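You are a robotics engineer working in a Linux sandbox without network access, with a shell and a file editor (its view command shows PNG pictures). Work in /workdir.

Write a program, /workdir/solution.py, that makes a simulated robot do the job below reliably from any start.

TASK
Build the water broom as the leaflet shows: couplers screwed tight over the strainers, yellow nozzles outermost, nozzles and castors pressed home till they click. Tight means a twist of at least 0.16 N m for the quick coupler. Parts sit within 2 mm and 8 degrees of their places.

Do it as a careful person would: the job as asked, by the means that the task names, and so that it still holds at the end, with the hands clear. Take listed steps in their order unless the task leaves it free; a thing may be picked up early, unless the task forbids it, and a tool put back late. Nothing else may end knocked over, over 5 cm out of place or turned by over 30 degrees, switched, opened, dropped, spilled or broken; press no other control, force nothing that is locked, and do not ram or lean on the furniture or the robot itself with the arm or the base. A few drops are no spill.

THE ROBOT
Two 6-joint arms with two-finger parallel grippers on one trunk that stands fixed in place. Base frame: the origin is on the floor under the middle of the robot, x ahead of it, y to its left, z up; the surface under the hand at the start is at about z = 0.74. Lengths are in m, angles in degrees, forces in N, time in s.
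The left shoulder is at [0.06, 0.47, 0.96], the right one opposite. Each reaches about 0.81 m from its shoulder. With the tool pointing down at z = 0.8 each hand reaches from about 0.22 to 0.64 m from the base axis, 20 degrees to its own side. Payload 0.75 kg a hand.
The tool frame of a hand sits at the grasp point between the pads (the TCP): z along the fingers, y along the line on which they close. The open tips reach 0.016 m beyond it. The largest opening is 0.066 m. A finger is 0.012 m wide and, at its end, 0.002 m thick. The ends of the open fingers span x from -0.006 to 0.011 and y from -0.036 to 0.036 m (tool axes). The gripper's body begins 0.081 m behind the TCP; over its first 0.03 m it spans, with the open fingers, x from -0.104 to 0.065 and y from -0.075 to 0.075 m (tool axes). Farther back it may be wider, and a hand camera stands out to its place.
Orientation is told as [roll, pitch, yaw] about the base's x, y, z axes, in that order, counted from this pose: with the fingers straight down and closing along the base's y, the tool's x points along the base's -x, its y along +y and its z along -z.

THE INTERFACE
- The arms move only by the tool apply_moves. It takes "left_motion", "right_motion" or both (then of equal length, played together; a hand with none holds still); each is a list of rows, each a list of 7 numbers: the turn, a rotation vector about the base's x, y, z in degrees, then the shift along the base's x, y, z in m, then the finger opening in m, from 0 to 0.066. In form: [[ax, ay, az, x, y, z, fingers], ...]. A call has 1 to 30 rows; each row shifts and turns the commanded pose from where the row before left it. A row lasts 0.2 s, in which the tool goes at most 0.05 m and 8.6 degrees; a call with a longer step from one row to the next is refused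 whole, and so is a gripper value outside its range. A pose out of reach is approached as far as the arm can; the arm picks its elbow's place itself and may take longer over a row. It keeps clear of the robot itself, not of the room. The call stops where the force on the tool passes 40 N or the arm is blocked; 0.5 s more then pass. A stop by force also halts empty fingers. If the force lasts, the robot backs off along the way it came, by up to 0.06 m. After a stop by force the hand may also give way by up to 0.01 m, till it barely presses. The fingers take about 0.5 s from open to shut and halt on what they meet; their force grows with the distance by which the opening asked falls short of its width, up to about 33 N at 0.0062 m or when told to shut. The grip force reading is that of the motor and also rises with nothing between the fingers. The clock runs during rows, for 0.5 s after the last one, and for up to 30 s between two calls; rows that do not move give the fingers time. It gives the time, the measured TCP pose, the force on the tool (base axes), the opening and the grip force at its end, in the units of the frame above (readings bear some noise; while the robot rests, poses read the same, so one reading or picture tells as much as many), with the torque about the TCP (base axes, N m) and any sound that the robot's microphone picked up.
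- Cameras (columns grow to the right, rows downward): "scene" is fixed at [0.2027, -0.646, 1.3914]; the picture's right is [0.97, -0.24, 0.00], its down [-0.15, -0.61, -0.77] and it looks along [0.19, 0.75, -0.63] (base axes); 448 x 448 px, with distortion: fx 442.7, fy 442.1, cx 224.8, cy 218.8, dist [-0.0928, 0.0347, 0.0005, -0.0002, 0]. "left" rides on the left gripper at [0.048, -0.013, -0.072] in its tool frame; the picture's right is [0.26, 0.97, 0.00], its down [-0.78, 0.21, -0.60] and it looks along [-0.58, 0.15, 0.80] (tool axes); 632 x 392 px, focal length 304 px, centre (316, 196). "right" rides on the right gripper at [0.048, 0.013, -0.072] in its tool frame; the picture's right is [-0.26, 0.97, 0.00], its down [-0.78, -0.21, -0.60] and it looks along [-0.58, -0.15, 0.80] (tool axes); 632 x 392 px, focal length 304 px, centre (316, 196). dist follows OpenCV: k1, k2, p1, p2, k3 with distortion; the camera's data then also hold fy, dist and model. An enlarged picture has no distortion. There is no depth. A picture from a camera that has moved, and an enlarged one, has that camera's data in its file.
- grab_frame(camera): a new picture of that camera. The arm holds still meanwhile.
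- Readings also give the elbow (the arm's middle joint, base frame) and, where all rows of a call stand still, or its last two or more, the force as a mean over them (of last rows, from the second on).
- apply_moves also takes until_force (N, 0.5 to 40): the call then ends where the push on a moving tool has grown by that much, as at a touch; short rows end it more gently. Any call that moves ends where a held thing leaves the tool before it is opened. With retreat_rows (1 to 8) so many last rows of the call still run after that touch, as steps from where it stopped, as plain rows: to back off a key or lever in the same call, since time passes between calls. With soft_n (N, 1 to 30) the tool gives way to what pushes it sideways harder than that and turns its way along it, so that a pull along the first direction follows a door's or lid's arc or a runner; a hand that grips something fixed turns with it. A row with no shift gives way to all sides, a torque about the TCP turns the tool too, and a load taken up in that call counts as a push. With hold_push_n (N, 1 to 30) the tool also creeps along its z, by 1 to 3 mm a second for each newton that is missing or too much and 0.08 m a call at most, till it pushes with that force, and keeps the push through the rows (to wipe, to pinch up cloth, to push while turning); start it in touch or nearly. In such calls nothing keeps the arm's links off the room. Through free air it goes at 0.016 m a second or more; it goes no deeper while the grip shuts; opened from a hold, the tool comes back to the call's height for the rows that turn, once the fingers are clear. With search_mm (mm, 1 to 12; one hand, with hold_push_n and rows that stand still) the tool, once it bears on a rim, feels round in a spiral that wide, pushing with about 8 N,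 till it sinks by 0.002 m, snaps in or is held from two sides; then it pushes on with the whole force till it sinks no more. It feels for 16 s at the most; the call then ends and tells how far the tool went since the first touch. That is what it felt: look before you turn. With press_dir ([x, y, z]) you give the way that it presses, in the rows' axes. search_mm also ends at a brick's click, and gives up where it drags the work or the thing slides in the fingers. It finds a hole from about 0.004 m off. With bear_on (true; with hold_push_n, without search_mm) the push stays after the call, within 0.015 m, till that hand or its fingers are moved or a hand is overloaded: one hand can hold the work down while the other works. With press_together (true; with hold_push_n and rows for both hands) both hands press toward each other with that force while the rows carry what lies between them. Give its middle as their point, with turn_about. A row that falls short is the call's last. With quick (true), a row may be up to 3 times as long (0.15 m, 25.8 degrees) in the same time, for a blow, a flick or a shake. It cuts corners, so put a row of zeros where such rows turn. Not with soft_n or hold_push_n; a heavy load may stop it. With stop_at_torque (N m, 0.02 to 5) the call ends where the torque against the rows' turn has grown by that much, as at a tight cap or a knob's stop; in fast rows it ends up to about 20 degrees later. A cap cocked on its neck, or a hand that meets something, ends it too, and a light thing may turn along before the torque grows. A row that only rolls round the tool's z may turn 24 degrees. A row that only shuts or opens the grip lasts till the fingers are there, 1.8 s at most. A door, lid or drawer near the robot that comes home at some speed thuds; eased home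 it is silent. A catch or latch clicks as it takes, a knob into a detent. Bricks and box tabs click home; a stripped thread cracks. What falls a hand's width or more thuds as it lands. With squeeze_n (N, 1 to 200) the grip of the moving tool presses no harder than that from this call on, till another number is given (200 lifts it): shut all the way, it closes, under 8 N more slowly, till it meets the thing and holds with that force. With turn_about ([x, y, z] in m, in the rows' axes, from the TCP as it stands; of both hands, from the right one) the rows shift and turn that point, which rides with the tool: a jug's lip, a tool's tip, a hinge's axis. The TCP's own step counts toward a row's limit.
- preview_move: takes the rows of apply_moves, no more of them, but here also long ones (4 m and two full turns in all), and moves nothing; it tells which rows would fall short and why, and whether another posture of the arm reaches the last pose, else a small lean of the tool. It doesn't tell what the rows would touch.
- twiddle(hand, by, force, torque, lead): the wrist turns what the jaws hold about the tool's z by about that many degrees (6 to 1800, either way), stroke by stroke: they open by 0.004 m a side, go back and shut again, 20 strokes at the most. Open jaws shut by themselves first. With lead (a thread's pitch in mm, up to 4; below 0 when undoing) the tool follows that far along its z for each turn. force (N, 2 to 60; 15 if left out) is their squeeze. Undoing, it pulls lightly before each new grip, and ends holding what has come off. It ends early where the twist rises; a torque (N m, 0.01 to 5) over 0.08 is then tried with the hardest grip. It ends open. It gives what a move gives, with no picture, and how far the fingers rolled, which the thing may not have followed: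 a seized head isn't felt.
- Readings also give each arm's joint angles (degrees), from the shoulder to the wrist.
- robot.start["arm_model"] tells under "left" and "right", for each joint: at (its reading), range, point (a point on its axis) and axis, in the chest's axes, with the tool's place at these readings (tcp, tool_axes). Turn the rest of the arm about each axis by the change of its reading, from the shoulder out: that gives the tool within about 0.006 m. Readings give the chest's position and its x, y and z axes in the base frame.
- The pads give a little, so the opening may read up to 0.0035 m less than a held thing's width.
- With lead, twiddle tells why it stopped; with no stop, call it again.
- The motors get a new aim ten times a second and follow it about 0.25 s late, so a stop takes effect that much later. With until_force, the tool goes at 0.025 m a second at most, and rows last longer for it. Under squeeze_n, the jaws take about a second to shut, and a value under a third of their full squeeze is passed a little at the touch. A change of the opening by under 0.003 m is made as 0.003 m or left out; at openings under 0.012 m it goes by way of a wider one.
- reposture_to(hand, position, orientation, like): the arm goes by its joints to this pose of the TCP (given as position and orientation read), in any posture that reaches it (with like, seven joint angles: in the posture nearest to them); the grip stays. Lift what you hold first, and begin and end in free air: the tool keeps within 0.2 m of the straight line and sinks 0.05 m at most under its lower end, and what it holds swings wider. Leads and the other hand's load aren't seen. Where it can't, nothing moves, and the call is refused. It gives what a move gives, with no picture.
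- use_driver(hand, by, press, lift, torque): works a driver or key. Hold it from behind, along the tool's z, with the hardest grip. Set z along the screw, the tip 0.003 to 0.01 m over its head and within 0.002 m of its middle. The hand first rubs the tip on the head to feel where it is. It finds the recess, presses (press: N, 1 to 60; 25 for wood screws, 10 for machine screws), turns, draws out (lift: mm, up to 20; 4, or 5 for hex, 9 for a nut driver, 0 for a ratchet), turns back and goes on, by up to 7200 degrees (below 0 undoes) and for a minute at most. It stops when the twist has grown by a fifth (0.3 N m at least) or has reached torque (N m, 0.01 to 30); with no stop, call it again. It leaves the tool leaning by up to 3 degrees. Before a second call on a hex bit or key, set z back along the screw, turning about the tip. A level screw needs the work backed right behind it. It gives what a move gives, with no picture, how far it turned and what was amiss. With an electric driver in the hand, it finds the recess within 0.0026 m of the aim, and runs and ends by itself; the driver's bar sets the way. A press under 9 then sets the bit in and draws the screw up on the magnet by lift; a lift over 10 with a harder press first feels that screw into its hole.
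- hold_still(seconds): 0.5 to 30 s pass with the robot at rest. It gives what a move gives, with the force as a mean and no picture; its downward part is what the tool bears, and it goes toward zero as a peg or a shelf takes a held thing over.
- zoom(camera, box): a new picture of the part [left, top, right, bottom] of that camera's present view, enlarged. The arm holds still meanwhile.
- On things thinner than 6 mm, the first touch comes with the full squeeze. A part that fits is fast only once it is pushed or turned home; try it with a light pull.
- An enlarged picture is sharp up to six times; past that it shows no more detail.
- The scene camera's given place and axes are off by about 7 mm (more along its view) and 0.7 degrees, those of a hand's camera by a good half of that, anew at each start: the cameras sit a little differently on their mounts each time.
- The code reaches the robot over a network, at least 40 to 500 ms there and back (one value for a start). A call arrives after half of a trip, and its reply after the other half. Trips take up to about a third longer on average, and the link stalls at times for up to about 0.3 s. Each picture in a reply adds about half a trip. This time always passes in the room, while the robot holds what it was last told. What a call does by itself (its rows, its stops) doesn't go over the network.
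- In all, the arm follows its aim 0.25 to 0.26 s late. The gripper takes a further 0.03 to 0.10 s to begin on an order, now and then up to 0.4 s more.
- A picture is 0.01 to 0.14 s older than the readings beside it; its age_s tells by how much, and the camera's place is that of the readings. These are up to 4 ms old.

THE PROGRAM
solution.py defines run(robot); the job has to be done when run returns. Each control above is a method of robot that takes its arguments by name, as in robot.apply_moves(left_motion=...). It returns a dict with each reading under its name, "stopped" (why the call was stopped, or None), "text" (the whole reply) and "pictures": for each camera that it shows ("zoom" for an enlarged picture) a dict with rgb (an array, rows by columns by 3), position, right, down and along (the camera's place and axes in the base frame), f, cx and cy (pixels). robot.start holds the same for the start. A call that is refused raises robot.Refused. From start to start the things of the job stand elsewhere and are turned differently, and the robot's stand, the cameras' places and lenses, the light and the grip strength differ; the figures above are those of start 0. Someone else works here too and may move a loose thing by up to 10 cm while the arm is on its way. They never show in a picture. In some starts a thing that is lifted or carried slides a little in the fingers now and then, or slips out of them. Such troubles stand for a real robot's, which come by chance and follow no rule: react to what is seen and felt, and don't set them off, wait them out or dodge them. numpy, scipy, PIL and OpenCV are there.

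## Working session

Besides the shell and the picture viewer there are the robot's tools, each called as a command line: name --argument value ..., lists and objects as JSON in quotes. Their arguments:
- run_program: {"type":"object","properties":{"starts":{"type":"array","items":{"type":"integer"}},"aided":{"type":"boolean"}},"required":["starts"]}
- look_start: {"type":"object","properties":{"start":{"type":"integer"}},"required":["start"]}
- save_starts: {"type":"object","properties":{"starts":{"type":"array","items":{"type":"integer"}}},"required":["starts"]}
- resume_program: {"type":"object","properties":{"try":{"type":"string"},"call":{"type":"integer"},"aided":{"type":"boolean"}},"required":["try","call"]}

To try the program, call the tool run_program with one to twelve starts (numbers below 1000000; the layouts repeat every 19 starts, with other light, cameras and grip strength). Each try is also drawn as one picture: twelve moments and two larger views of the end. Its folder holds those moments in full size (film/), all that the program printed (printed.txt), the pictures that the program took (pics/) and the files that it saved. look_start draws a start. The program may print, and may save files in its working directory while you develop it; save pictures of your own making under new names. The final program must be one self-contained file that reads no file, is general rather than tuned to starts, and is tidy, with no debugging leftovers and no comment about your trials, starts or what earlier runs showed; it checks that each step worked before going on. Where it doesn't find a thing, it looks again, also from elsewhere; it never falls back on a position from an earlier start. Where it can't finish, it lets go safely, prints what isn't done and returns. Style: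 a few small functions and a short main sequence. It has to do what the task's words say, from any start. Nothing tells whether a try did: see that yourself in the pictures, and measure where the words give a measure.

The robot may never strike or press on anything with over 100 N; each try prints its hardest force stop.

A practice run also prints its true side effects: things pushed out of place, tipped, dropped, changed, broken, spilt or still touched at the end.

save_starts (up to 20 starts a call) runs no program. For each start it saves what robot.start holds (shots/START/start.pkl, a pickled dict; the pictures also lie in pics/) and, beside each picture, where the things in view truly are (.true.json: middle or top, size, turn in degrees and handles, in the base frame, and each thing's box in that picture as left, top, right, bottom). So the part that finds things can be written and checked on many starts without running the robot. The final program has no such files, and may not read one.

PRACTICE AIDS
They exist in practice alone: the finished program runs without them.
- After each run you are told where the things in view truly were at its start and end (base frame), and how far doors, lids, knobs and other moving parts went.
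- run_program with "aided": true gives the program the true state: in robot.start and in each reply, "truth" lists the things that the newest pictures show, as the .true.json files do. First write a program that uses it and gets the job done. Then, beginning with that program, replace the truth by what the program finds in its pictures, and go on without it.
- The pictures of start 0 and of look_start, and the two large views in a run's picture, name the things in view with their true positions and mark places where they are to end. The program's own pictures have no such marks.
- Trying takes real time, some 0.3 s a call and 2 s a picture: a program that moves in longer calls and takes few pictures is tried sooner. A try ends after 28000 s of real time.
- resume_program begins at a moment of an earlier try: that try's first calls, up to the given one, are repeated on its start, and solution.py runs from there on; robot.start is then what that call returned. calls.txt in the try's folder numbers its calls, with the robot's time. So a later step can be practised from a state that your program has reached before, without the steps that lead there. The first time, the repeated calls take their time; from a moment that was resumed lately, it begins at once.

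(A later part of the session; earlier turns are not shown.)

```bash
cd /workdir && cat task.py && cat plan.py
```

```text
from plan import *


# ---------------------------------------------------------------- getting about and finding things

class Stuck(Exception):
    """The job cannot go on."""


class Mishap(Stuck):
    """Something went wrong that another try may mend."""


LOOKOUTS = (-0.05, -0.22), (-0.22, -0.2), (-0.22, -0.05), (-0.22, 0.08), (-0.22, 0.25), (-0.05, 0.28), (-0.05, 0.12)


def overview(arm, point, distance=0.33):
    """A tool pose from which the camera sees a point of the table as steeply as the arm's reach allows."""
    for tilt in range(-20, 50, 5):
        R = tool_axes(arm.bearing(point), tilt * DEG)
        T = pose(point - R @ apply(arm.mount, unit(np.array([0.03, -0.27, 1])) * distance), R)
        if arm.ease(T) > 5:
            break
    return T


class Survey:
    """The two arms and what is known of the parts."""

    def __init__(self, robot):
        self.arms = [Arm(robot, "left"), Arm(robot, "right")]
        self.parts, self.hints, self.rounds = [], [], 0

    def ceiling(self):
        held = [arm.held for arm in self.arms]
        return 0.03 + max([PIN_TOP * MM] + [p.centre[2] + p.kind.height / 2 for p in self.parts if p not in held])

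    def go(self, arm, T, opening=None):
        """Parks the other arm, and brings this one to T over everything."""
        for other in self.arms:
            if other is not arm and not other.parked:
                self.park(other)
        arm.error = np.zeros(6)
        arm.follow(arm.travel(T, self.ceiling(), opening), rest=True)
        miss = gap(T, arm.tool)
        say('  go', arm.hand, T[:3, 3] * 1e3, 'miss', miss * U6, 'q', arm.q / DEG)
        if np.linalg.norm(miss[:3]) > 12 * DEG or np.linalg.norm(miss[3:]) > 0.035:
            raise Mishap(f"the {arm.hand} hand did not get to its place")

    def park(self, arm):
        arm.follow(arm.travel(arm.root @ pose((0.23, 0, 0.09), DOWN), self.ceiling()))
        arm.parked = True

    def see_bench(self, arm, points, middle, reach):
        """Looks at the points in turn till the bench shows within reach of middle. Gives its pose from the camera."""
        for point in points:
            self.go(arm, overview(arm, np.array([*point, 0])))
            pic, camera = arm.picture(), arm.camera
            fingers = (fingers_shape(arm.width), inv(arm.mount), MM)
            free = ~outline(pic, fingers[0].corners, fingers[1], 4)
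            poses = [pose((*middle, 0), turn(UP * a * DEG)) for a in range(-12, 13, 3)]
            shifts = grid((-reach[0], reach[0]), (-reach[1], reach[1]), 0.005)
            fits = [fit([pic], [(BENCH, PLACE)], inv(camera) @ T, spread(3, 6), [fingers], reaches=(6, 3, 3))
                    for T in likeliest(pic, camera, BENCH, poses, shifts, free, 4)]
            T, share, count, _ = max(fits, key=lambda f: (f[1] - 0.5) * f[2])
            say('bench', arm.hand, share, count, (camera @ T)[:3, 3] * 1e3)
            if share > 0.68 and count > 500:
                return T
        raise Stuck("the spray bar was not found")

    def find_bench(self):
        """Finds the bench, whose frame is used from then on, and lets each arm learn where it stands."""
        left, right = self.arms
        T = self.see_bench(left, [(0.5, 0.08), (0.47, 0.16), (0.45, 0)], (0.57, 0.07), (0.12, 0.2))
        origin = (left.camera @ T)[:3, 3] * [1, 1, 0]
        for arm in self.arms:
            arm.root = shifted(arm.root, -origin)
        left.learn(inv(T) @ inv(left.mount))
        self.scan(left)
        T = self.see_bench(right, [(-0.05, -0.08), (-0.08, -0.16), (-0.1, 0)], (0, 0), (0.06, 0.06))
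        right.learn(inv(T) @ inv(right.mount))
        self.scan(right)

    def scan(self, arm):
        """Adds the parts that the camera shows now and that are not well known yet."""
        view = View(arm, self.parts)
        for colour, point in view.spots():
            kinds = [kind for kind in KINDS if kind.colour == colour or (colour, kind) == ("brass", YELLOW)]
            size = kinds[0].height
            known = any(p.kind in kinds and p.score > LIKELY and p.distance(point) < 0.5 * size + 0.002 for p in self.parts)
            if not known and view.shows(point + UP * 0.012, 0.6 * size):
                score, kind, T = view.identify(kinds, point)
                say('  spot', colour, point * 1e3, round(float(score), 2), kind and (kind.name, Part(kind, T).centre * 1e3, T[:3, 2] * 10))
                if score > POSSIBLE:
                    self.note(Part(kind, T, score))

    def note(self, part):
        """Keeps a sighting unless there is a better one of the same thing, and drops needless doubtful ones."""
        rivals = [p for p in self.parts if p.distance(part.centre) < (0.022 if p.kind is part.kind is CASTOR else 0.012)]
        if all(not p.seated and p.score < part.score for p in rivals):
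            self.parts[:] = [p for p in self.parts if p not in rivals] + [part]
        self.parts[:] = [p for p in self.parts if p.score > LIKELY or self.known(p.kind) < KINDS[p.kind]]

    def known(self, kind):
        return sum(p.kind is kind and p.score > LIKELY for p in self.parts)

    def forget(self, part, *places):
        """Drops a part that is no longer where it was, and notes where to look for it first."""
        self.parts.remove(part)
        self.hints = [place[:2] for place in (part.centre, *places)] + self.hints

    def hunt(self, kinds):
        """Looks over the bench till all parts of the kinds are known, each time from other places."""
        offset = heading(2.4 * self.rounds)[:2] * 0.05 * (self.rounds > 0)
        points, self.hints = self.hints + [offset + point for point in LOOKOUTS], []
        for point in points:
            if all(self.known(kind) >= KINDS[kind] for kind in kinds):
                break
            arm = min(self.arms, key=lambda a: np.linalg.norm(a.root[:2, 3] - point))
            self.go(arm, overview(arm, np.array([*point, 0]), 0.33 - 0.04 * (self.rounds % 2)), WIDE)
            self.scan(arm)
        self.rounds += 1
from scene import *


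# ---------------------------------------------------------------- choosing grasps

class Obstacles:
    """The table, the bench and some parts, as convex solids."""

    def __init__(self, parts):
        things = [(BENCH, PLACE), (SURROUNDINGS, PLACE)] + [(p.kind.shape, p.T) for p in parts]
        self.planes = [planes @ inv(T) for shape, T in things for planes in shape.solids]
        corners = [apply(T, c) for shape, T in things for c in shape.corners]
        self.lo, self.hi = (np.array([f(c, 0) for c in corners]) + d for f, d in ((np.min, -0.012), (np.max, 0.012)))

    def room(self, T, opening, back=0.0):
        """The least room, up to a few mm, that the gripper has at T and as it backs off from there."""
        pts, margin = hand_cloud(round(opening, 4), back)
        pts = apply(T, pts)
        room = np.minimum(pts[:, 2] + MM - margin, 5 * MM).min()
        for k in np.flatnonzero(((self.lo < pts.max(0)) & (self.hi > pts.min(0))).all(1)):
            near = ((pts > self.lo[k]) & (pts < self.hi[k])).all(1)
            if near.any():
                planes = self.planes[k]
                room = min(room, ((pts[near] @ planes[:, :3].T + planes[:, 3]).max(1) - margin[near]).min())
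        return room


@functools.lru_cache(None)
def hand_cloud(opening, back):
    """The gripper's points, with those that it sweeps when it backs off, and the margin that each should keep."""
    pts = hand_points(opening)
    margin = 1.5 * MM + 0.03 * (0.016 - pts[:, 2])
    if back:
        return np.r_[pts, pts[::2] - UP * back], np.r_[margin, margin[::2]]
    return pts, margin


Grasp = collections.namedtuple("Grasp", "merit arm tilt G opening")
Move = collections.namedtuple("Move", "merit part grasp direct")
DEPTHS = 9 * MM, 6.5 * MM, 4 * MM
BACK_OFF = 0.04
HEADINGS = np.arange(24) * 15 * DEG
SEATING_TILTS = np.array([25, 33, 40, 46, 52, 57, 62]) * DEG
CARRYING_TILTS = np.array([0, 15, -15, 30, -30, 45, 55, 70, -70, 90, -90, 110, -110, 125, -125, 135, -135, 145]) * DEG
GOOD, POOR = 2.0, 0.3


def pinching(point, azimuth, tilt, depth):
    """The tool's pose with point so deep between the fingertips."""
    return pose(point, tool_axes(azimuth, tilt)) @ pose(UP * (depth - 0.016))


def grasp_pose(kind, tilt, depth, around=0.0):
    """The tool in the part's frame, tilted against its axis, with the fingertips clear of the part's ends."""
    tips = [tool_axes(around, tilt)[2] @ [x * MM, 0, depth] for x in (-4.3, 6)]
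    height = kind.grip
    if abs(tilt) < 70 * DEG:
        height = max(height, kind.low - min(tips))
    elif abs(tilt) > 105 * DEG:
        height = min(height, kind.height - 2.5 * MM - max(tips))
    return pinching(UP * height, around, tilt, depth)


def usable(arm, T):
    """The joints' ease at T and above it, where the tool points down enough."""
    if T[2, 2] > -np.cos(66 * DEG) or abs(T[2, 1]) > 0.45:
        return -1
    return min(arm.ease(T), arm.ease(shifted(T, UP * 0.05)) + 1, arm.ease(shifted(T, UP * 0.12)) + 5)


def merit(ease, room):
    return min(ease, 12) / 12 + min(room, 4 * MM) / (2 * MM) - 3 * (room < 0)


def grasps(arm, part, obstacles, tilts):
    """The best way to take a part for each of the tilts."""
    kind, T, found = part.kind, part.T, []
    level = np.arctan2(-T[2, 1], -T[2, 0])
    arounds = HEADINGS if abs(T[2, 2]) > 0.8 else level + np.r_[0, 12, -12, 24, -24, 180, 168, 192, 156, 204] * DEG
    if kind is CASTOR:
        arounds = [(side + a) * DEG for a in (0, 10, -10, 20, -20) for side in (-90, 90)]
    for tilt in tilts:
        options = []
        for around in arounds:
            ease = usable(arm, T @ grasp_pose(kind, tilt, DEPTHS[0], around))
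            for depth, spare in itertools.product(DEPTHS, (12 * MM, 7 * MM)) if ease > 0 else ():
                G, opening = grasp_pose(kind, tilt, depth, around), 2 * kind.girth + spare
                room = obstacles.room(T @ G, opening, BACK_OFF)
                repeats = sum(np.linalg.norm(gap(T @ G, F)[:3]) < 14 * DEG for F in part.failed)
                worth = merit(ease, room) + (depth + spare / 2 - 15 * MM) / (6 * MM) - 3 * abs((T @ G)[2, 1]) - repeats
                options.append(Grasp(worth, arm, tilt, G, opening))
                if room > 3 * MM or room < -12 * MM:
                    break
        found += [max(options, key=lambda g: g.merit)] if options else []
    return found


def setting(arm, kind, G, poses, obstacles):
    """The merit of the best of the poses to set a part down in, and that pose."""
    options = [(-99, None)]
    for T in poses:
        ease = usable(arm, T @ G)
        if ease > 0:
            options.append((merit(ease, obstacles.room(T @ G, 2 * kind.girth + 8 * MM, BACK_OFF)) + ease / 100, T))
    return max(options, key=lambda o: o[0])


def seatings(kind, y, step=15):
    """A part's poses on the seat at y. A castor's wheel lies along the bar."""
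    turns = (90, -90) if kind is CASTOR else range(0, 360, step)
    return [pose((0, y * MM, kind.home), turn(UP * a * DEG)) for a in turns]


def rests(kind, G, point):
    """The poses in which a part, held with the tool at G, can be left over point: standing or lying."""
    poses = [pose(point, turn(UP * a)) for a in HEADINGS[::2] if kind in (STRAINER, COUPLER, SPACER)]
    closing = 0 if kind is CASTOR else np.arctan2(G[1, 1], G[0, 1])
    return poses + [pose(point + UP * kind.radius - heading(a) * kind.height / 2,
                         turn(UP * a) @ turn(EY * np.pi / 2) @ turn(UP * (side * np.pi / 2 - closing)))
                    for a in HEADINGS[::2] for side in (-1, 1)]


class Planner:
    """Finds the next move that brings a part of some kind to the seat at y: straight there, by a resting place
    from which it can be taken in a better way or by the other arm, or by first moving a part that is in the way."""

    def __init__(self, arms, parts, kind, y):
        self.arms, self.parts, self.kind, self.y = arms, parts, kind, y

    def tilts(self):
        """For each arm, the tilts with which it can reach the seat."""
        kind, fitted = self.kind, self.round_seat([p for p in self.parts if p.seated])
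        arounds = (70 * DEG, 90 * DEG, 110 * DEG) if kind is CASTOR else (0,)
        return {arm: [tilt for tilt in SEATING_TILTS if any(
            setting(arm, kind, grasp_pose(kind, tilt, DEPTHS[0], a), seatings(kind, self.y), fitted)[0] > 0
            for a in arounds)] for arm in self.arms}

    def round_seat(self, parts):
        return Obstacles([p for p in parts if not p.seated or p.distance(EY * self.y * MM) > 0.01])

    def others(self, *parts):
        return [p for p in self.parts if p not in parts]

    def direct(self, part, others):
        best, obstacles, at_seat = Move(-99, part, None, True), Obstacles(others), self.round_seat(others)
        for arm in self.arms:
            for grasp in grasps(arm, part, obstacles, self.tilts[arm]):
                if 1.1 * grasp.merit + 0.3 > best.merit:
                    worth = setting(arm, self.kind, grasp.G, seatings(self.kind, self.y), at_seat)[0]
                    worth = min(worth, grasp.merit) + 0.1 * (worth + grasp.merit) - 0.5 * grasp.tilt
                    best = max(best, Move(worth, part, grasp, True), key=lambda m: m.merit)
        return best

    def resting_places(self, kind, others):
        """Some level, free places apart from each other, the roomiest first."""
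        size, chosen = 0.6 * kind.height + 0.008, []
        places = [support(p) for p in grid((-0.235, -0.1), (-0.2, 0.26), 0.02)]
        flat = [p for p in places if all(support(p + d)[2] == p[2] for d in circle(size, 0, 8))
                and (p[2] == 0 or (p[0] > -0.14 and abs(p[1]) < 0.16 and kind is not CASTOR))]
        space = [min([o.distance(p) - o.kind.height / 2 for o in others] + [0.08]) for p in flat]
        middle = np.mean([arm.root[1, 3] for arm in self.arms])
        for p, room in sorted(zip(flat, space), key=lambda f: 0.1 * abs(f[0][1] - middle) - f[1]):
            if room > size and all(np.linalg.norm(p - c) > 0.05 for c in chosen):
                chosen.append(p)
        return chosen[:8]

    def rest(self, part, firsts):
        """Of the grasps firsts, the one with which a part can best be left somewhere and taken on from there.
        Gives the merit, the grasp and the pose to leave the part in."""
        others, best = self.others(part), (-99, None, None)
        obstacles = Obstacles(others)
        for point in self.resting_places(part.kind, others):
            onward = {}
            for grasp in firsts:
                for T in rests(part.kind, grasp.G, point) if grasp.merit > best[0] + 0.1 else ():
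                    worth = min(grasp.merit, setting(grasp.arm, part.kind, grasp.G, [T], obstacles)[0])
                    if worth > best[0] + 0.1:
                        axis = tuple(T[:3, 2].round(2))
                        if axis not in onward:
                            onward[axis] = self.direct(Part(part.kind, T), others).merit if part.kind is self.kind else 9
                        best = max(best, (min(worth, onward[axis]), grasp, T), key=lambda b: b[0])
            if best[0] > min(GOOD, max(g.merit for g in firsts) - 0.2):
                break
        return best

    def carrying(self, part, others):
        """A few good grasps to carry a part with."""
        obstacles = Obstacles(others)
        found = [g for arm in self.arms for g in grasps(arm, part, obstacles, CARRYING_TILTS)]
        return sorted(found, key=lambda g: 0.3 * (part.T @ g.G)[2, 2] - g.merit)[:5]

    def relay(self, part):
        firsts = self.carrying(part, self.others(part))
        worth, grasp, _ = self.rest(part, firsts) if firsts else (-99, None, None)
        return Move(worth, part, grasp, False)

    def clearing(self, part):
        """The moves that take a neighbour out of a part's way."""
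        for other in self.others(part):
            if not other.seated and other.distance(part.centre) < 0.09:
                freed = max([g.merit for g in self.carrying(part, self.others(part, other))], default=-99)
                if freed > POOR + 0.5:
                    move = self.relay(other)
                    yield move._replace(merit=min(move.merit, freed) - 0.3)

    def best(self):
        def worth(move):
            return move.merit - 0.8 * (not move.direct) - 0.4 * len(move.part.failed) - 2 * (move.part.score < LIKELY)

        loose = [p for p in self.parts if not p.seated]
        loose = [p for p in loose if p.distance(EY * self.y * MM) < 0.016] or [p for p in loose if p.kind is self.kind]
        moves = [self.direct(part, self.others(part)) if part.kind is self.kind else self.relay(part) for part in loose]
        for part in loose:
            if max(map(worth, moves)) < GOOD - 1:
                moves.append(self.relay(part))
        for part in loose:
            if max(m.merit for m in moves) < POOR:
                moves += self.clearing(part)
        return max((m for m in moves if m.grasp), key=worth, default=None)


# ---------------------------------------------------------------- choosing how to turn a coupler

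TURNING_OPENING = 0.037


class Sweep:
    """The headings lo to hi, in degrees, through which an arm can swing round a coupler that it holds at point.
    It comes and goes at the heading door."""

    def __init__(self, arm, point, tilt, depth):
        self.arm, self.point, self.tilt, self.depth = arm, point, tilt, depth
        self.lo = self.hi = self.door = None

    def at(self, azimuth, sunk=0.0):
        return pinching(self.point - UP * sunk, azimuth * DEG, self.tilt * DEG, self.depth)

    def path(self, start, end, sunk=0.0):
        steps = np.linspace(0, 1, int(abs(end - start) / 8) + 2)[1:]
        return [self.arm.joints(self.at(start + k * (end - start), k * sunk)) for k in steps]


def sweeps(arms, point, depth, ease, obstacles):
    for arm, tilt in itertools.product(arms, range(30, 67, 4)):
        sweep = Sweep(arm, point, tilt, depth)

        def clear(azimuth, back=0.0):
            T = sweep.at(azimuth)
            return arm.ease(T) > ease and obstacles.room(T, TURNING_OPENING, back) > -1.5 * MM

        for good, azimuths in itertools.groupby(range(-120, 121, 4), clear):
            azimuths = list(azimuths)
            doors = {a: min(usable(arm, sweep.at(a)), 14) - abs(a) / 30 for a in azimuths if good and clear(a, BACK_OFF)
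                     and usable(arm, sweep.at(a)) > 1 and arm.ease(sweep.at(a) @ pose(-UP * BACK_OFF)) > 3}
            if doors:
                found = Sweep(arm, point, tilt, depth)
                found.lo, found.hi, found.door = azimuths[0], azimuths[-1], max(doors, key=doors.get)
                yield found
```

```bash
cd /workdir && cat arm.py && cat scene.py
```

```text
from see import *


# ---------------------------------------------------------------- the arms

UPPER_ARM, FOREARM, HAND = 0.306, 0.300, 0.1997
WIDE = 0.066
SAG = 0.005
JOINT_LOW, JOINT_HIGH = np.array([-120, -50, 27, -172, 6, -172]), np.array([120, 78, 160, 172, 122, 172])
DOWN = np.diag([-1.0, 1, -1])
SLACK = np.array([0.3, 0.65, 0.3, 0.15, 0.15, 0.3]) * DEG
STIFFNESS = np.array([150, 350, 380, 50, 55, 30])
TRUNK, TRUNK_RADIUS = np.array([-0.05, 0, -0.18]), 0.165
FIRST_DOUBT = np.r_[np.array([1, 0.7, 0.9, 2.5, 2, 2.5, 0.4, 0.4, 1.2]) * DEG, 0.025, 0.025, 0.004, spread(0.6, 2).diagonal()]
JITTER = np.array([0.1, 0.12, 0.12, 0.1, 0.1, 0.15]) * DEG


def forward(q):
    """The tool's pose from the shoulder."""
    R = turn(UP * q[0]) @ turn(EY * q[1])
    elbow = UPPER_ARM * R[:, 2]
    R = R @ turn(EY * q[2])
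    wrist = elbow + FOREARM * R[:, 2]
    R = R @ turn(UP * q[3]) @ turn(EY * q[4]) @ turn(UP * q[5])
    return pose(wrist + HAND * R[:, 2], R)


def inverse(T):
    """The joint angles for a tool pose, with the elbow up and the wrist bent forward."""
    v = T[:3, 3] - HAND * T[:3, 2]
    bend = np.arccos(np.clip((v @ v - UPPER_ARM ** 2 - FOREARM ** 2) / (2 * UPPER_ARM * FOREARM), -1, 1))
    lift = angle(v, UP) - np.arctan2(FOREARM * np.sin(bend), UPPER_ARM + FOREARM * np.cos(bend))
    waist = np.arctan2(v[1], v[0])
    R = (turn(UP * waist) @ turn(EY * (lift + bend))).T @ T[:3, :3]
    return np.array([waist, lift, bend, np.arctan2(R[1, 2], R[0, 2]), np.arccos(np.clip(R[2, 2], -1, 1)),
                     np.arctan2(R[2, 1], -R[2, 0])])


def tool_axes(azimuth, tilt):
    """The tool leaning from straight down toward azimuth, with its camera underneath."""
    return turn(UP * azimuth) @ turn(-EY * tilt) @ DOWN


class Arm:
    """One arm. Its poses are in the bench's frame. What its camera sees of the bench teaches it where its shoulder
    is (root), how its joints and its hand are off their readings (offsets, bias), and what error is left just now."""

    def __init__(self, robot, hand):
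        self.robot, self.hand = robot, hand
        self.side = 1 if hand == "left" else -1
        self.shoulder = np.array([0.06, 0.47 * self.side, 0.96])
        self.root, self.offsets, self.bias = pose(self.shoulder - UP * 0.74), np.zeros(6), np.eye(4)
        self.doubt, self.error, self.lag = np.diag(FIRST_DOUBT ** 2), np.zeros(6), np.zeros(6)
        self.opening, self.held, self.grip, self.parked, self.clicks = WIDE, None, None, False, 0
        self.table = None
        self.take_in(robot.start)
        self.aim = self.q
        first = Picture(robot.start["pictures"][hand])
        self.told_mount = inv(forward(self.q)) @ shifted(first.read, -self.shoulder)
        self.mount = find_mount(first, self.told_mount, self.width)

    def take_in(self, reply):
        axes = Rotation.from_euler("xyz", reply[self.hand + "_orientation"], degrees=True).as_matrix() @ DOWN
        self.q = inverse(pose(reply[self.hand + "_position"] - self.shoulder, axes))
        self.width, self.reply = reply[self.hand + "_width"], reply

    @property
    def tool(self):
        return self.pose_at(self.q)

    @property
    def camera(self):
        return self.tool @ self.mount

    def pose_at(self, q):
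        return nudged(self.root @ forward(q + self.offsets) @ self.bias, self.error)

    def joints(self, T):
        return inverse(inv(self.root) @ nudged(T, -self.error) @ inv(self.bias)) - self.offsets

    def jacobian(self):
        tool = self.tool
        return np.array([gap(self.pose_at(self.q + d * 1e-4), tool) / 1e-4 for d in np.eye(6)]).T

    def sensitivity(self):
        """How the tool moves with the offsets, the root and the bias."""
        tool, by_root = self.tool, np.eye(6)
        by_root[3:, :3] = np.cross(np.eye(3), tool[:3, 3] - self.root[:3, 3]).T
        return np.c_[self.jacobian(), by_root, np.kron(np.eye(2), tool[:3, :3])]

    def sway(self):
        """How far the tool may be from where it is reckoned to be."""
        J = self.sensitivity()
        return np.linalg.cholesky(J @ self.doubt @ J.T + spread(0.6, 2) ** 2)

    def learn(self, tool, information=None):
        """Takes in where the tool was seen to be, by a Kalman step if the sighting's information is given."""
        self.error = np.zeros(6)
        if information is not None:
            J = self.sensitivity()
            noise = np.linalg.inv(information + np.eye(6)) + spread(0.5, 1.3) ** 2
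            gain = self.doubt @ J.T @ np.linalg.inv(J @ self.doubt @ J.T + noise)
            step = gain @ gap(tool, self.tool)
            self.offsets, self.root = self.offsets + step[:6], nudged(self.root, step[6:12])
            self.bias = self.bias @ nudged(np.eye(4), step[12:])
            self.doubt = self.doubt - gain @ J @ self.doubt + np.diag(FIRST_DOUBT ** 2) * 1e-4
        self.error = gap(tool, self.tool)

    def bearing(self, point):
        return np.arctan2(*(point - self.root[:3, 3])[1::-1])

    def ease(self, T):
        """How many degrees the joints keep from their limits, a stretched elbow and a straight wrist at T,
        or how many mm the gripper keeps from the trunk, whichever is less."""
        q = self.joints(T) / DEG
        out, _, up = (apply(T, BODY_CORNERS) - self.root[:3, 3] - TRUNK).T
        return min(np.minimum(q - JOINT_LOW, JOINT_HIGH - q).min(), (np.hypot(out, up.clip(0)).min() - TRUNK_RADIUS) / MM)

    def send(self, rows, **options):
        """Plays rows, and tells whether all were played. A stop leaves the aim where the hand is, which is too low."""
        self.parked = False
        for i in range(0, len(rows), 30):
            self.take_in(self.robot.apply_moves(**{self.hand + "_motion": rows[i:i + 30]}, **options))
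            self.clicks += any(word in str(self.reply.get("heard")) for word in ("snap", "click"))
            if self.reply["stopped"]:
                self.aim, self.lag = self.q, self.joints(shifted(self.tool, -UP * SAG)) - self.q
                return False
        return True

    def follow(self, path, rest=False, onward=False):
        """Goes through path, a list of joint angles, or of finger openings to take up on the way. Each aim leads
        by the joint's slack the way it is moving; with rest it is taken back at the end, lest the joint creep on.
        With onward it counts from the last aim, which a hand that bears on something has not reached."""
        q, lag, aims = self.aim if onward else self.q, self.lag, []
        aim, rows = forward(q + lag), []
        lag = lag.clip(-SLACK, SLACK)
        for step in path if np.ndim(path[0]) else [q] + path:
            if np.ndim(step):
                lag, q = np.where(np.abs(step - q) > 0.01 * DEG, np.sign(step - q) * SLACK, lag), step
            else:
                self.opening = float(step)
            aims.append((q + lag, self.opening))
        if rest:
            aims, lag = aims + [aims[-1], aims[-1], (q, self.opening)], 0 * lag
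        for angles, opening in aims:
            step, aim = gap(forward(angles), aim), forward(angles)
            n = int(max(np.linalg.norm(step[:3]) / (8.5 * DEG), np.linalg.norm(step[3:]) / 0.049)) + 1
            rows += [[*(step[:3] / DEG / n).tolist(), *(step[3:] / n).tolist(), opening]] * n
        self.aim, self.lag = q, lag
        return self.send(rows)

    def seek(self):
        """Lowers a held part, feeling round for its hole, till it bears. A search that runs out keeps pushing;
        a stop on force ends that."""
        if self.send([[0.0] * 7] * 10, hold_push_n=3, search_mm=4, press_dir=[0, 0, -1]):
            self.send([[0, 0, 0, 0, 0, -0.004, 0]] * 5, until_force=1)

    def bear(self, T, point, force):
        """Stays at T and presses straight down through point, aiming each joint as far on as it will give."""
        load = np.r_[np.cross(point - T[:3, 3], -UP), -UP] * force
        aim = self.joints(T) + self.jacobian().T @ load / STIFFNESS
        return self.follow([(self.aim + aim) / 2, aim, aim], onward=True)

    def twist(self, point):
        """The torque on the tool about the upright through point."""
        force, torque = (np.array(self.reply[f"{self.hand}_{name}"]) for name in ("force", "torque"))
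        return (torque + np.cross(self.tool[:3, 3] - point, force))[2]

    def line(self, T, step=0.02, start=None):
        """A straight path to T."""
        start = self.tool if start is None else start
        way = gap(T, start)
        n = int(max(np.linalg.norm(way[:3]) / (7 * DEG), np.linalg.norm(way[3:]) / step)) + 1
        return [self.joints(nudged(start, way * k / n)) for k in range(1, n + 1)]

    def swing(self, q0, q1):
        """A path by the joints from q0 to q1."""
        poses = [forward(q) for q in np.linspace(q0, q1, 9)]
        steps = np.array([gap(a, b) for a, b in zip(poses[1:], poses)])
        n = int(8 * max(np.linalg.norm(steps[:, :3], axis=1).max() / (8 * DEG),
                        np.linalg.norm(steps[:, 3:], axis=1).max() / 0.04)) + 1
        return list(np.linspace(q0, q1, n + 1)[1:])

    def travel(self, T, ceiling, opening=None):
        """A path to T that rises over the height ceiling, takes up the opening, crosses, and comes straight down."""
        body = hand_points(self.opening)[::3]
        if self.held:
            body = np.r_[body, apply(self.grip, np.vstack(self.held.kind.shape.corners))]

        def shortfall(pose_):
            return max(0, ceiling - apply(pose_, body)[:, 2].min())

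        up, over = (shifted(P, UP * shortfall(P)) for P in (self.tool, T))
        across = self.swing(self.joints(up), self.joints(over))
        for q in across[:-1]:
            P = self.pose_at(q)
            q[1] -= shortfall(P) / np.linalg.norm(P[:3, 3] - self.root[:3, 3])
        return self.line(up, 0.025) + [opening] * (opening is not None) + across + self.line(T, 0.02, over)

    def correction(self, T, tolerance):
        """How far off T the tool is, in tolerances, and the joint angles that should do better. A big joint
        steps too coarsely for small errors, so it is left alone where the others can do without it."""
        miss, J, options = gap(T, self.tool) / tolerance, self.jacobian() / tolerance[:, None], []
        for big in np.ndindex(2, 2, 2):
            A = J * np.r_[big, 1, 1, 1]
            step = np.linalg.solve(A.T @ A + np.eye(6) / (8 * DEG) ** 2, A.T @ miss)
            options.append((np.sum((miss - A @ step) ** 2) + np.sum((A * JITTER) ** 2), self.q + step))
        return np.abs(miss).max(), min(options, key=lambda o: o[0])[1]

    def settle(self, T, tolerance, tries=5):
        for _ in range(tries):
            miss, q = self.correction(T, tolerance)
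            if miss < 1:
                return True
            self.follow([q], rest=True)
        return self.correction(T, tolerance)[0] < 1

    def picture(self):
        pic = Picture(self.robot.grab_frame(camera=self.hand)["pictures"][self.hand])
        self.q = inverse(shifted(pic.read @ inv(self.told_mount), -self.shoulder))
        return pic

    def enlarged(self, pic, point, radius):
        """An enlarged part of the present view pic, round a ball."""
        seen = apply(inv(self.camera), point)
        half = np.clip(radius * pic.f / max(seen[2], 0.02) / pic.size[1], 1 / 12, 1 / 2) * pic.size
        middle = np.clip(pic.project(seen), half, pic.size - half)
        box = [int(round(v)) for v in (*(middle - half), *(middle + half))]
        return Picture(self.robot.zoom(camera=self.hand, box=box)["pictures"]["zoom"])
from arm import *


# ---------------------------------------------------------------- the parts and where they lie

class Kind:
    """A sort of part. sizes are, in mm: its height, the radius it lies on, the height of the middle of its coloured
    solids, the height and radius at which it is gripped, and the lowest that fingertips may reach. levels are the
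    heights of its foot over the table: where it meets what takes it, where it comes to rest, and when it is home."""

    def __init__(self, name, colour, shape, coloured, sizes, levels, rolls=(0,)):
        self.name, self.colour, self.shape, self.rolls = name, colour, shape, np.array(rolls) * DEG
        self.height, self.radius, self.middle, self.grip, self.girth, self.low = np.array(sizes) * MM
        self.mouth, self.rest, self.home = np.array(levels) * MM
        self.coloured = [shape.corners[k] for k in coloured]

    def resting(self, point, step):
        """Its poses at rest over a point of a level surface, turned in steps: lying, upright and upside down."""
        lying = [pose(point + UP * self.radius - heading(a) * self.middle,
                      turn(UP * a) @ turn(EY * np.pi / 2) @ turn(UP * (roll + np.pi / 2)))
                 for a in np.arange(0, 2 * np.pi, step) for roll in self.rolls]
        turns = np.arange(0, 2 * np.pi, step) if self.name == "castor" else self.rolls
        upright = [pose(point, turn(UP * a)) for a in turns]
        return lying, upright, [T @ pose(UP * self.height, DOWN) for T in upright]


STRAINER = Kind("strainer", "blue", strainer_shape(), [1], (20, 6.6, 15, 16, 6.7, 11.5), (PORT_TOP, 33.8, 33.8))
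COUPLER = Kind("coupler", "brass", coupler_shape(), [0, 1, 2], (35.5, 12.7, 18, 26, 12.85, 15), (54, 37.2, BAR_TOP),
               (0, 20, 40))
YELLOW, GREEN = (Kind(colour + " nozzle", colour, nozzle_shape(), [1], (26, 10.5, 19.5, 20.5, 10.5, 15),
                      (68.5, 61.5, 55.5)) for colour in ("yellow", "green"))
SPACER = Kind("spacer", "red", spacer_shape(), [0], (14, 11, 7, 7, 10.9, 2.5), (PIN_TOP, BAR_TOP, BAR_TOP))
CASTOR = Kind("castor", "black", castor_shape(), [0, 1, 2], (67, 12, 33, 11, 10.9, 2), (PIN_TOP, 47.6, 46.5), (0, 180))
KINDS = {STRAINER: 4, COUPLER: 4, YELLOW: 2, GREEN: 2, SPACER: 2, CASTOR: 2}
BENCH, SURROUNDINGS = bench_shape(), surroundings_shape()
PLACE = np.eye(4)
AREA = (-0.305, 0.055), (-0.285, 0.44)
TOPS = (BAR_TOP, -15, 15, -1, 169), (17, -181, -89, 33, 217), (6.3, -36, 36, -1, 190), (0, -999, 999, -1, 999)
POSSIBLE, LIKELY, SURE = 0.55, 0.8, 0.97


def colours(pic, table):
    """A mask for each colour of part, judged against the table's colour under the same light."""
    r, g, b = np.moveaxis(np.log(pic.smooth + 6) - table, 2, 0)
    warm = (g - b > 0.22) & (r - g > -0.4)
    return {"blue": (b - g + 0.6 * (r - g) > 0.3) & (g - r > 0.3), "red": r - g > 0.4, "brass": warm,
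            "green": (g - r > 0.75) & (g - b > 0.05), "yellow": warm & (g - b > 0.6),
            "black": (r < -0.9) & (np.abs(b - g - 0.33) < 0.25) & (np.abs(g - r - 0.3) < 0.25)}


def evidence(pic, kind, T, share, mask, free):
    """How well a fitted pose explains the picture: by its edges, and by the colour within its outline."""
    covered = outline(pic, kind.coloured, T)
    near = outline(pic, kind.shape.corners, T, grow=int(2 * MM * pic.f / T[2, 3]))
    rim = outline(pic, kind.shape.corners, T, grow=int(5 * MM * pic.f / T[2, 3])) & ~near
    inside = (mask & covered & free).sum() / max((covered & free).sum(), 1)
    return share + 0.4 * min(inside, 0.6) - 0.5 * (mask & rim & free).sum() / max((rim & free).sum(), 1)


def fit_part(pics, camera, kind, T, freedom, screens, rough=True):
    """Fits a part, starting from the pose T. Gives the pose, the share of edge points found and their number."""
    centre = pose(UP * kind.height / 2)
    T, share, count, _ = fit(pics, [(kind.shape, inv(centre))], inv(camera) @ T @ centre, freedom, screens, rough)
    return camera @ T @ inv(centre), share, count


def recognise(pic, camera, kinds, point, table, free, screens):
    """The evidence for, kind and pose of the part that an enlarged picture most likely shows over point."""
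    masks, results = colours(pic, table), [(0, None, None)]
    sigma = 1.3 * MM * pic.f / np.linalg.norm(point - camera[:3, 3])

    def try_out(kind, T):
        T, share, count = fit_part([pic], camera, kind, T, spread(8, 2.5), screens)
        if kind is SPACER and T[2, 2] - 0.3 * T[0, 2] < 0:
            T = T @ pose(UP * kind.height, DOWN)
        if count > 40:
            results.append((evidence(pic, kind, inv(camera) @ T, share, masks[kind.colour], free), kind, T))

    for kind in kinds:
        reach = 0.35 * kind.height + 4 * MM
        shifts = grid((-reach, reach), (-reach, reach), 1.2 * MM + kind.height / 50)
        for poses, count in zip(kind.resting(point, 15 * DEG), (4, 1, kind not in (CASTOR, SPACER))):
            for T in likeliest(pic, camera, kind.shape, poses, shifts, free, count, sigma):
                try_out(kind, T)
    for _ in range(3):
        best, kind, T = max(results, key=lambda r: r[0])
        if kind is None or best > SURE:
            break
        for axis in np.r_[np.eye(3), -np.eye(3)]:
            try_out(kind, about(apply(T, UP * kind.height / 2), T[:3, :3] @ axis * 18 * DEG) @ T)
        if max(r[0] for r in results) < best + 0.03:
            break
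    return max(results, key=lambda r: r[0])


class Part:
    """A part at the pose T, with the evidence for it and the tool poses in which taking it has failed."""

    def __init__(self, kind, T, score=1.0):
        self.kind, self.T, self.score, self.seated, self.failed = kind, T, score, False, []

    @property
    def centre(self):
        return apply(self.T, UP * self.kind.height / 2)

    def distance(self, point):
        return np.linalg.norm((self.centre - point)[:2])


def support(point):
    """The point of the bar, a plate, the fixture or the table that lies under point."""
    x, y = np.clip([point[0] / MM, abs(point[1]) / MM], -900, 900)
    return np.r_[point[:2], next(z * MM for z, x0, x1, y0, y1 in TOPS if x0 < x < x1 and y0 < y < y1)]


class View:
    """A picture from a hand's camera. The bench's edges in it show where the camera truly is."""

    def __init__(self, arm, parts):
        self.arm, self.pic = arm, arm.picture()
        self.fingers = (fingers_shape(arm.width), inv(arm.mount), MM)
        self.fixed = [(BENCH, PLACE)] + [(p.kind.shape, p.T) for p in parts if p.seated]
        sway, rng = arm.sway(), np.random.default_rng(0)
        fits = [self.fit_bench([self.pic], arm.tool, sway)]
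        while len(fits) < 12 and max(f[0] for f in fits) < 0.7 and fits[0][1] > 100:
            fits.append(self.fit_bench([self.pic], nudged(arm.tool, 1.5 * sway @ rng.normal(size=6)), sway))
        self.share, self.count, tool, information = max(fits, key=lambda f: f[0] * (f[1] > 120))
        self.sure = self.share > 0.62 and self.count > 120
        self.moved = len(fits), gap(tool, arm.tool)
        if self.sure:
            arm.learn(tool, information)

    def fit_bench(self, pics, tool, sway, rough=True, margin=2 * MM):
        """Fits the tool's pose by the bench. Gives the share of edge points found, their number, pose, information."""
        arm, here = self.arm, pose(tool[:3, 3])
        T = inv(tool @ arm.mount) @ here
        axes = np.kron(np.eye(2), T[:3, :3])
        held = [(arm.held.kind.shape, inv(arm.mount) @ arm.grip, margin)] if arm.held else []
        T, share, count, information = fit(pics, [(shape, inv(here) @ A) for shape, A in self.fixed], T, axes @ sway,
                                           [self.fingers] + held, rough)
        return share, count, here @ inv(T) @ inv(arm.mount), axes.T @ information @ axes

    def refine(self, pic):
        """Sharpens the tool's pose by an enlarged picture."""
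        if self.sure:
            self.share, self.count, tool, _ = self.fit_bench([self.pic, pic], self.arm.tool, spread(0.4, 1), False, 0.6 * MM)
            self.arm.learn(tool)

    def free(self, pic):
        return ~outline(pic, self.fingers[0].corners, self.fingers[1], int(pic.f / 70))

    def screens(self, part=None):
        """What may hide a part."""
        things = [(shape, T) for shape, T in self.fixed if part is None or T is not part.T]
        return [self.fingers] + [(shape, inv(self.arm.camera) @ T, -MM) for shape, T in things]

    def table_colour(self):
        pic, T = self.pic, inv(self.arm.camera)
        pts = apply(T, grid(*AREA, 0.008))
        uv = pic.project(pts[pts[:, 2] > 0.02])
        uv = uv[pic.inside(uv)]
        bare = self.free(pic) & ~outline(pic, BENCH.corners + SURROUNDINGS.corners, T)
        colour = np.log(np.array([pic.smooth[v, u] for u, v in uv.astype(int) if bare[v, u]]).reshape(-1, 3) + 6)
        if len(colour) > 20:
            self.arm.table = np.median(colour, 0)
        return self.arm.table

    def spots(self):
        """The colours and places of the patches that may be parts."""
        pic, camera = self.pic, self.arm.camera
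        T, found = inv(camera), []
        masks = colours(pic, self.table_colour())
        free = self.free(pic) & ~outline(pic, SURROUNDINGS.corners, T)
        for shape, seat in self.fixed[1:]:
            free &= ~outline(pic, shape.corners, T @ seat, 4)
        tops = [corners[corners[:, 2] > 0.016] for corners in BENCH.corners if corners[:, 0].min() < -0.15]
        masks["black"] &= ~outline(pic, BENCH.corners, T, 1) | outline(pic, tops, T)
        scale = pic.f * MM / camera[2, 3] * 0.85
        for colour, size, least in (("blue", 4, 0.1), ("red", 7, 0.15), ("green", 6, 0.15), ("brass", 8, 0.15),
                                    ("black", 15, 0.13)):
            blur = cv2.GaussianBlur((masks[colour] & free).astype(np.float32), (0, 0), size * scale)
            for v, u in np.argwhere((blur > least) & (blur == cv2.dilate(blur, np.ones((int(3 * size * scale) | 1,) * 2)))):
                ray = camera[:3, :3] @ pic.ray((u, v))
                hits = [support(camera[:3, 3] + ray * ((z + 14) * MM - camera[2, 3]) / ray[2]) for z, *_ in TOPS]
                point = next(hit for hit, (z, *_) in zip(hits, TOPS) if hit[2] >= z * MM)
                inside = all(lo < x < hi for x, (lo, hi) in zip(point, AREA))
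                if inside and ray[2] < -0.7 * np.linalg.norm(ray):
                    found.append((colour, point))
        return found

    def identify(self, kinds, point):
        size = max(kind.height for kind in kinds)
        pic = self.arm.enlarged(self.pic, point + UP * 0.012, 0.6 * size + 0.012)
        return recognise(pic, self.arm.camera, kinds, point, self.arm.table, self.free(pic), self.screens())

    def locate(self, pic, part, poses, freedom, enough=LIKELY):
        """Fits a part to an enlarged picture from the poses in turn. Gives the best fit's evidence and pose."""
        camera, free, best = self.arm.camera, self.free(pic), (0, poses[0])
        mask = colours(pic, self.arm.table)[part.kind.colour]
        for T in poses:
            T, share, count = fit_part([pic], camera, part.kind, T, freedom, self.screens(part))
            score = evidence(pic, part.kind, inv(camera) @ T, share, mask, free) * (count > 40)
            best = max(best, (score, T), key=lambda b: b[0])
            if score > enough:
                break
        return best

    def shows(self, point, radius):
        """Whether a ball is wholly in sight."""
        uv = self.pic.project(apply(inv(self.arm.camera), point + circle(radius, 0, 12)))
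        return self.pic.inside(uv).all() and self.free(self.pic)[tuple(uv.astype(int).T[::-1])].all()
```

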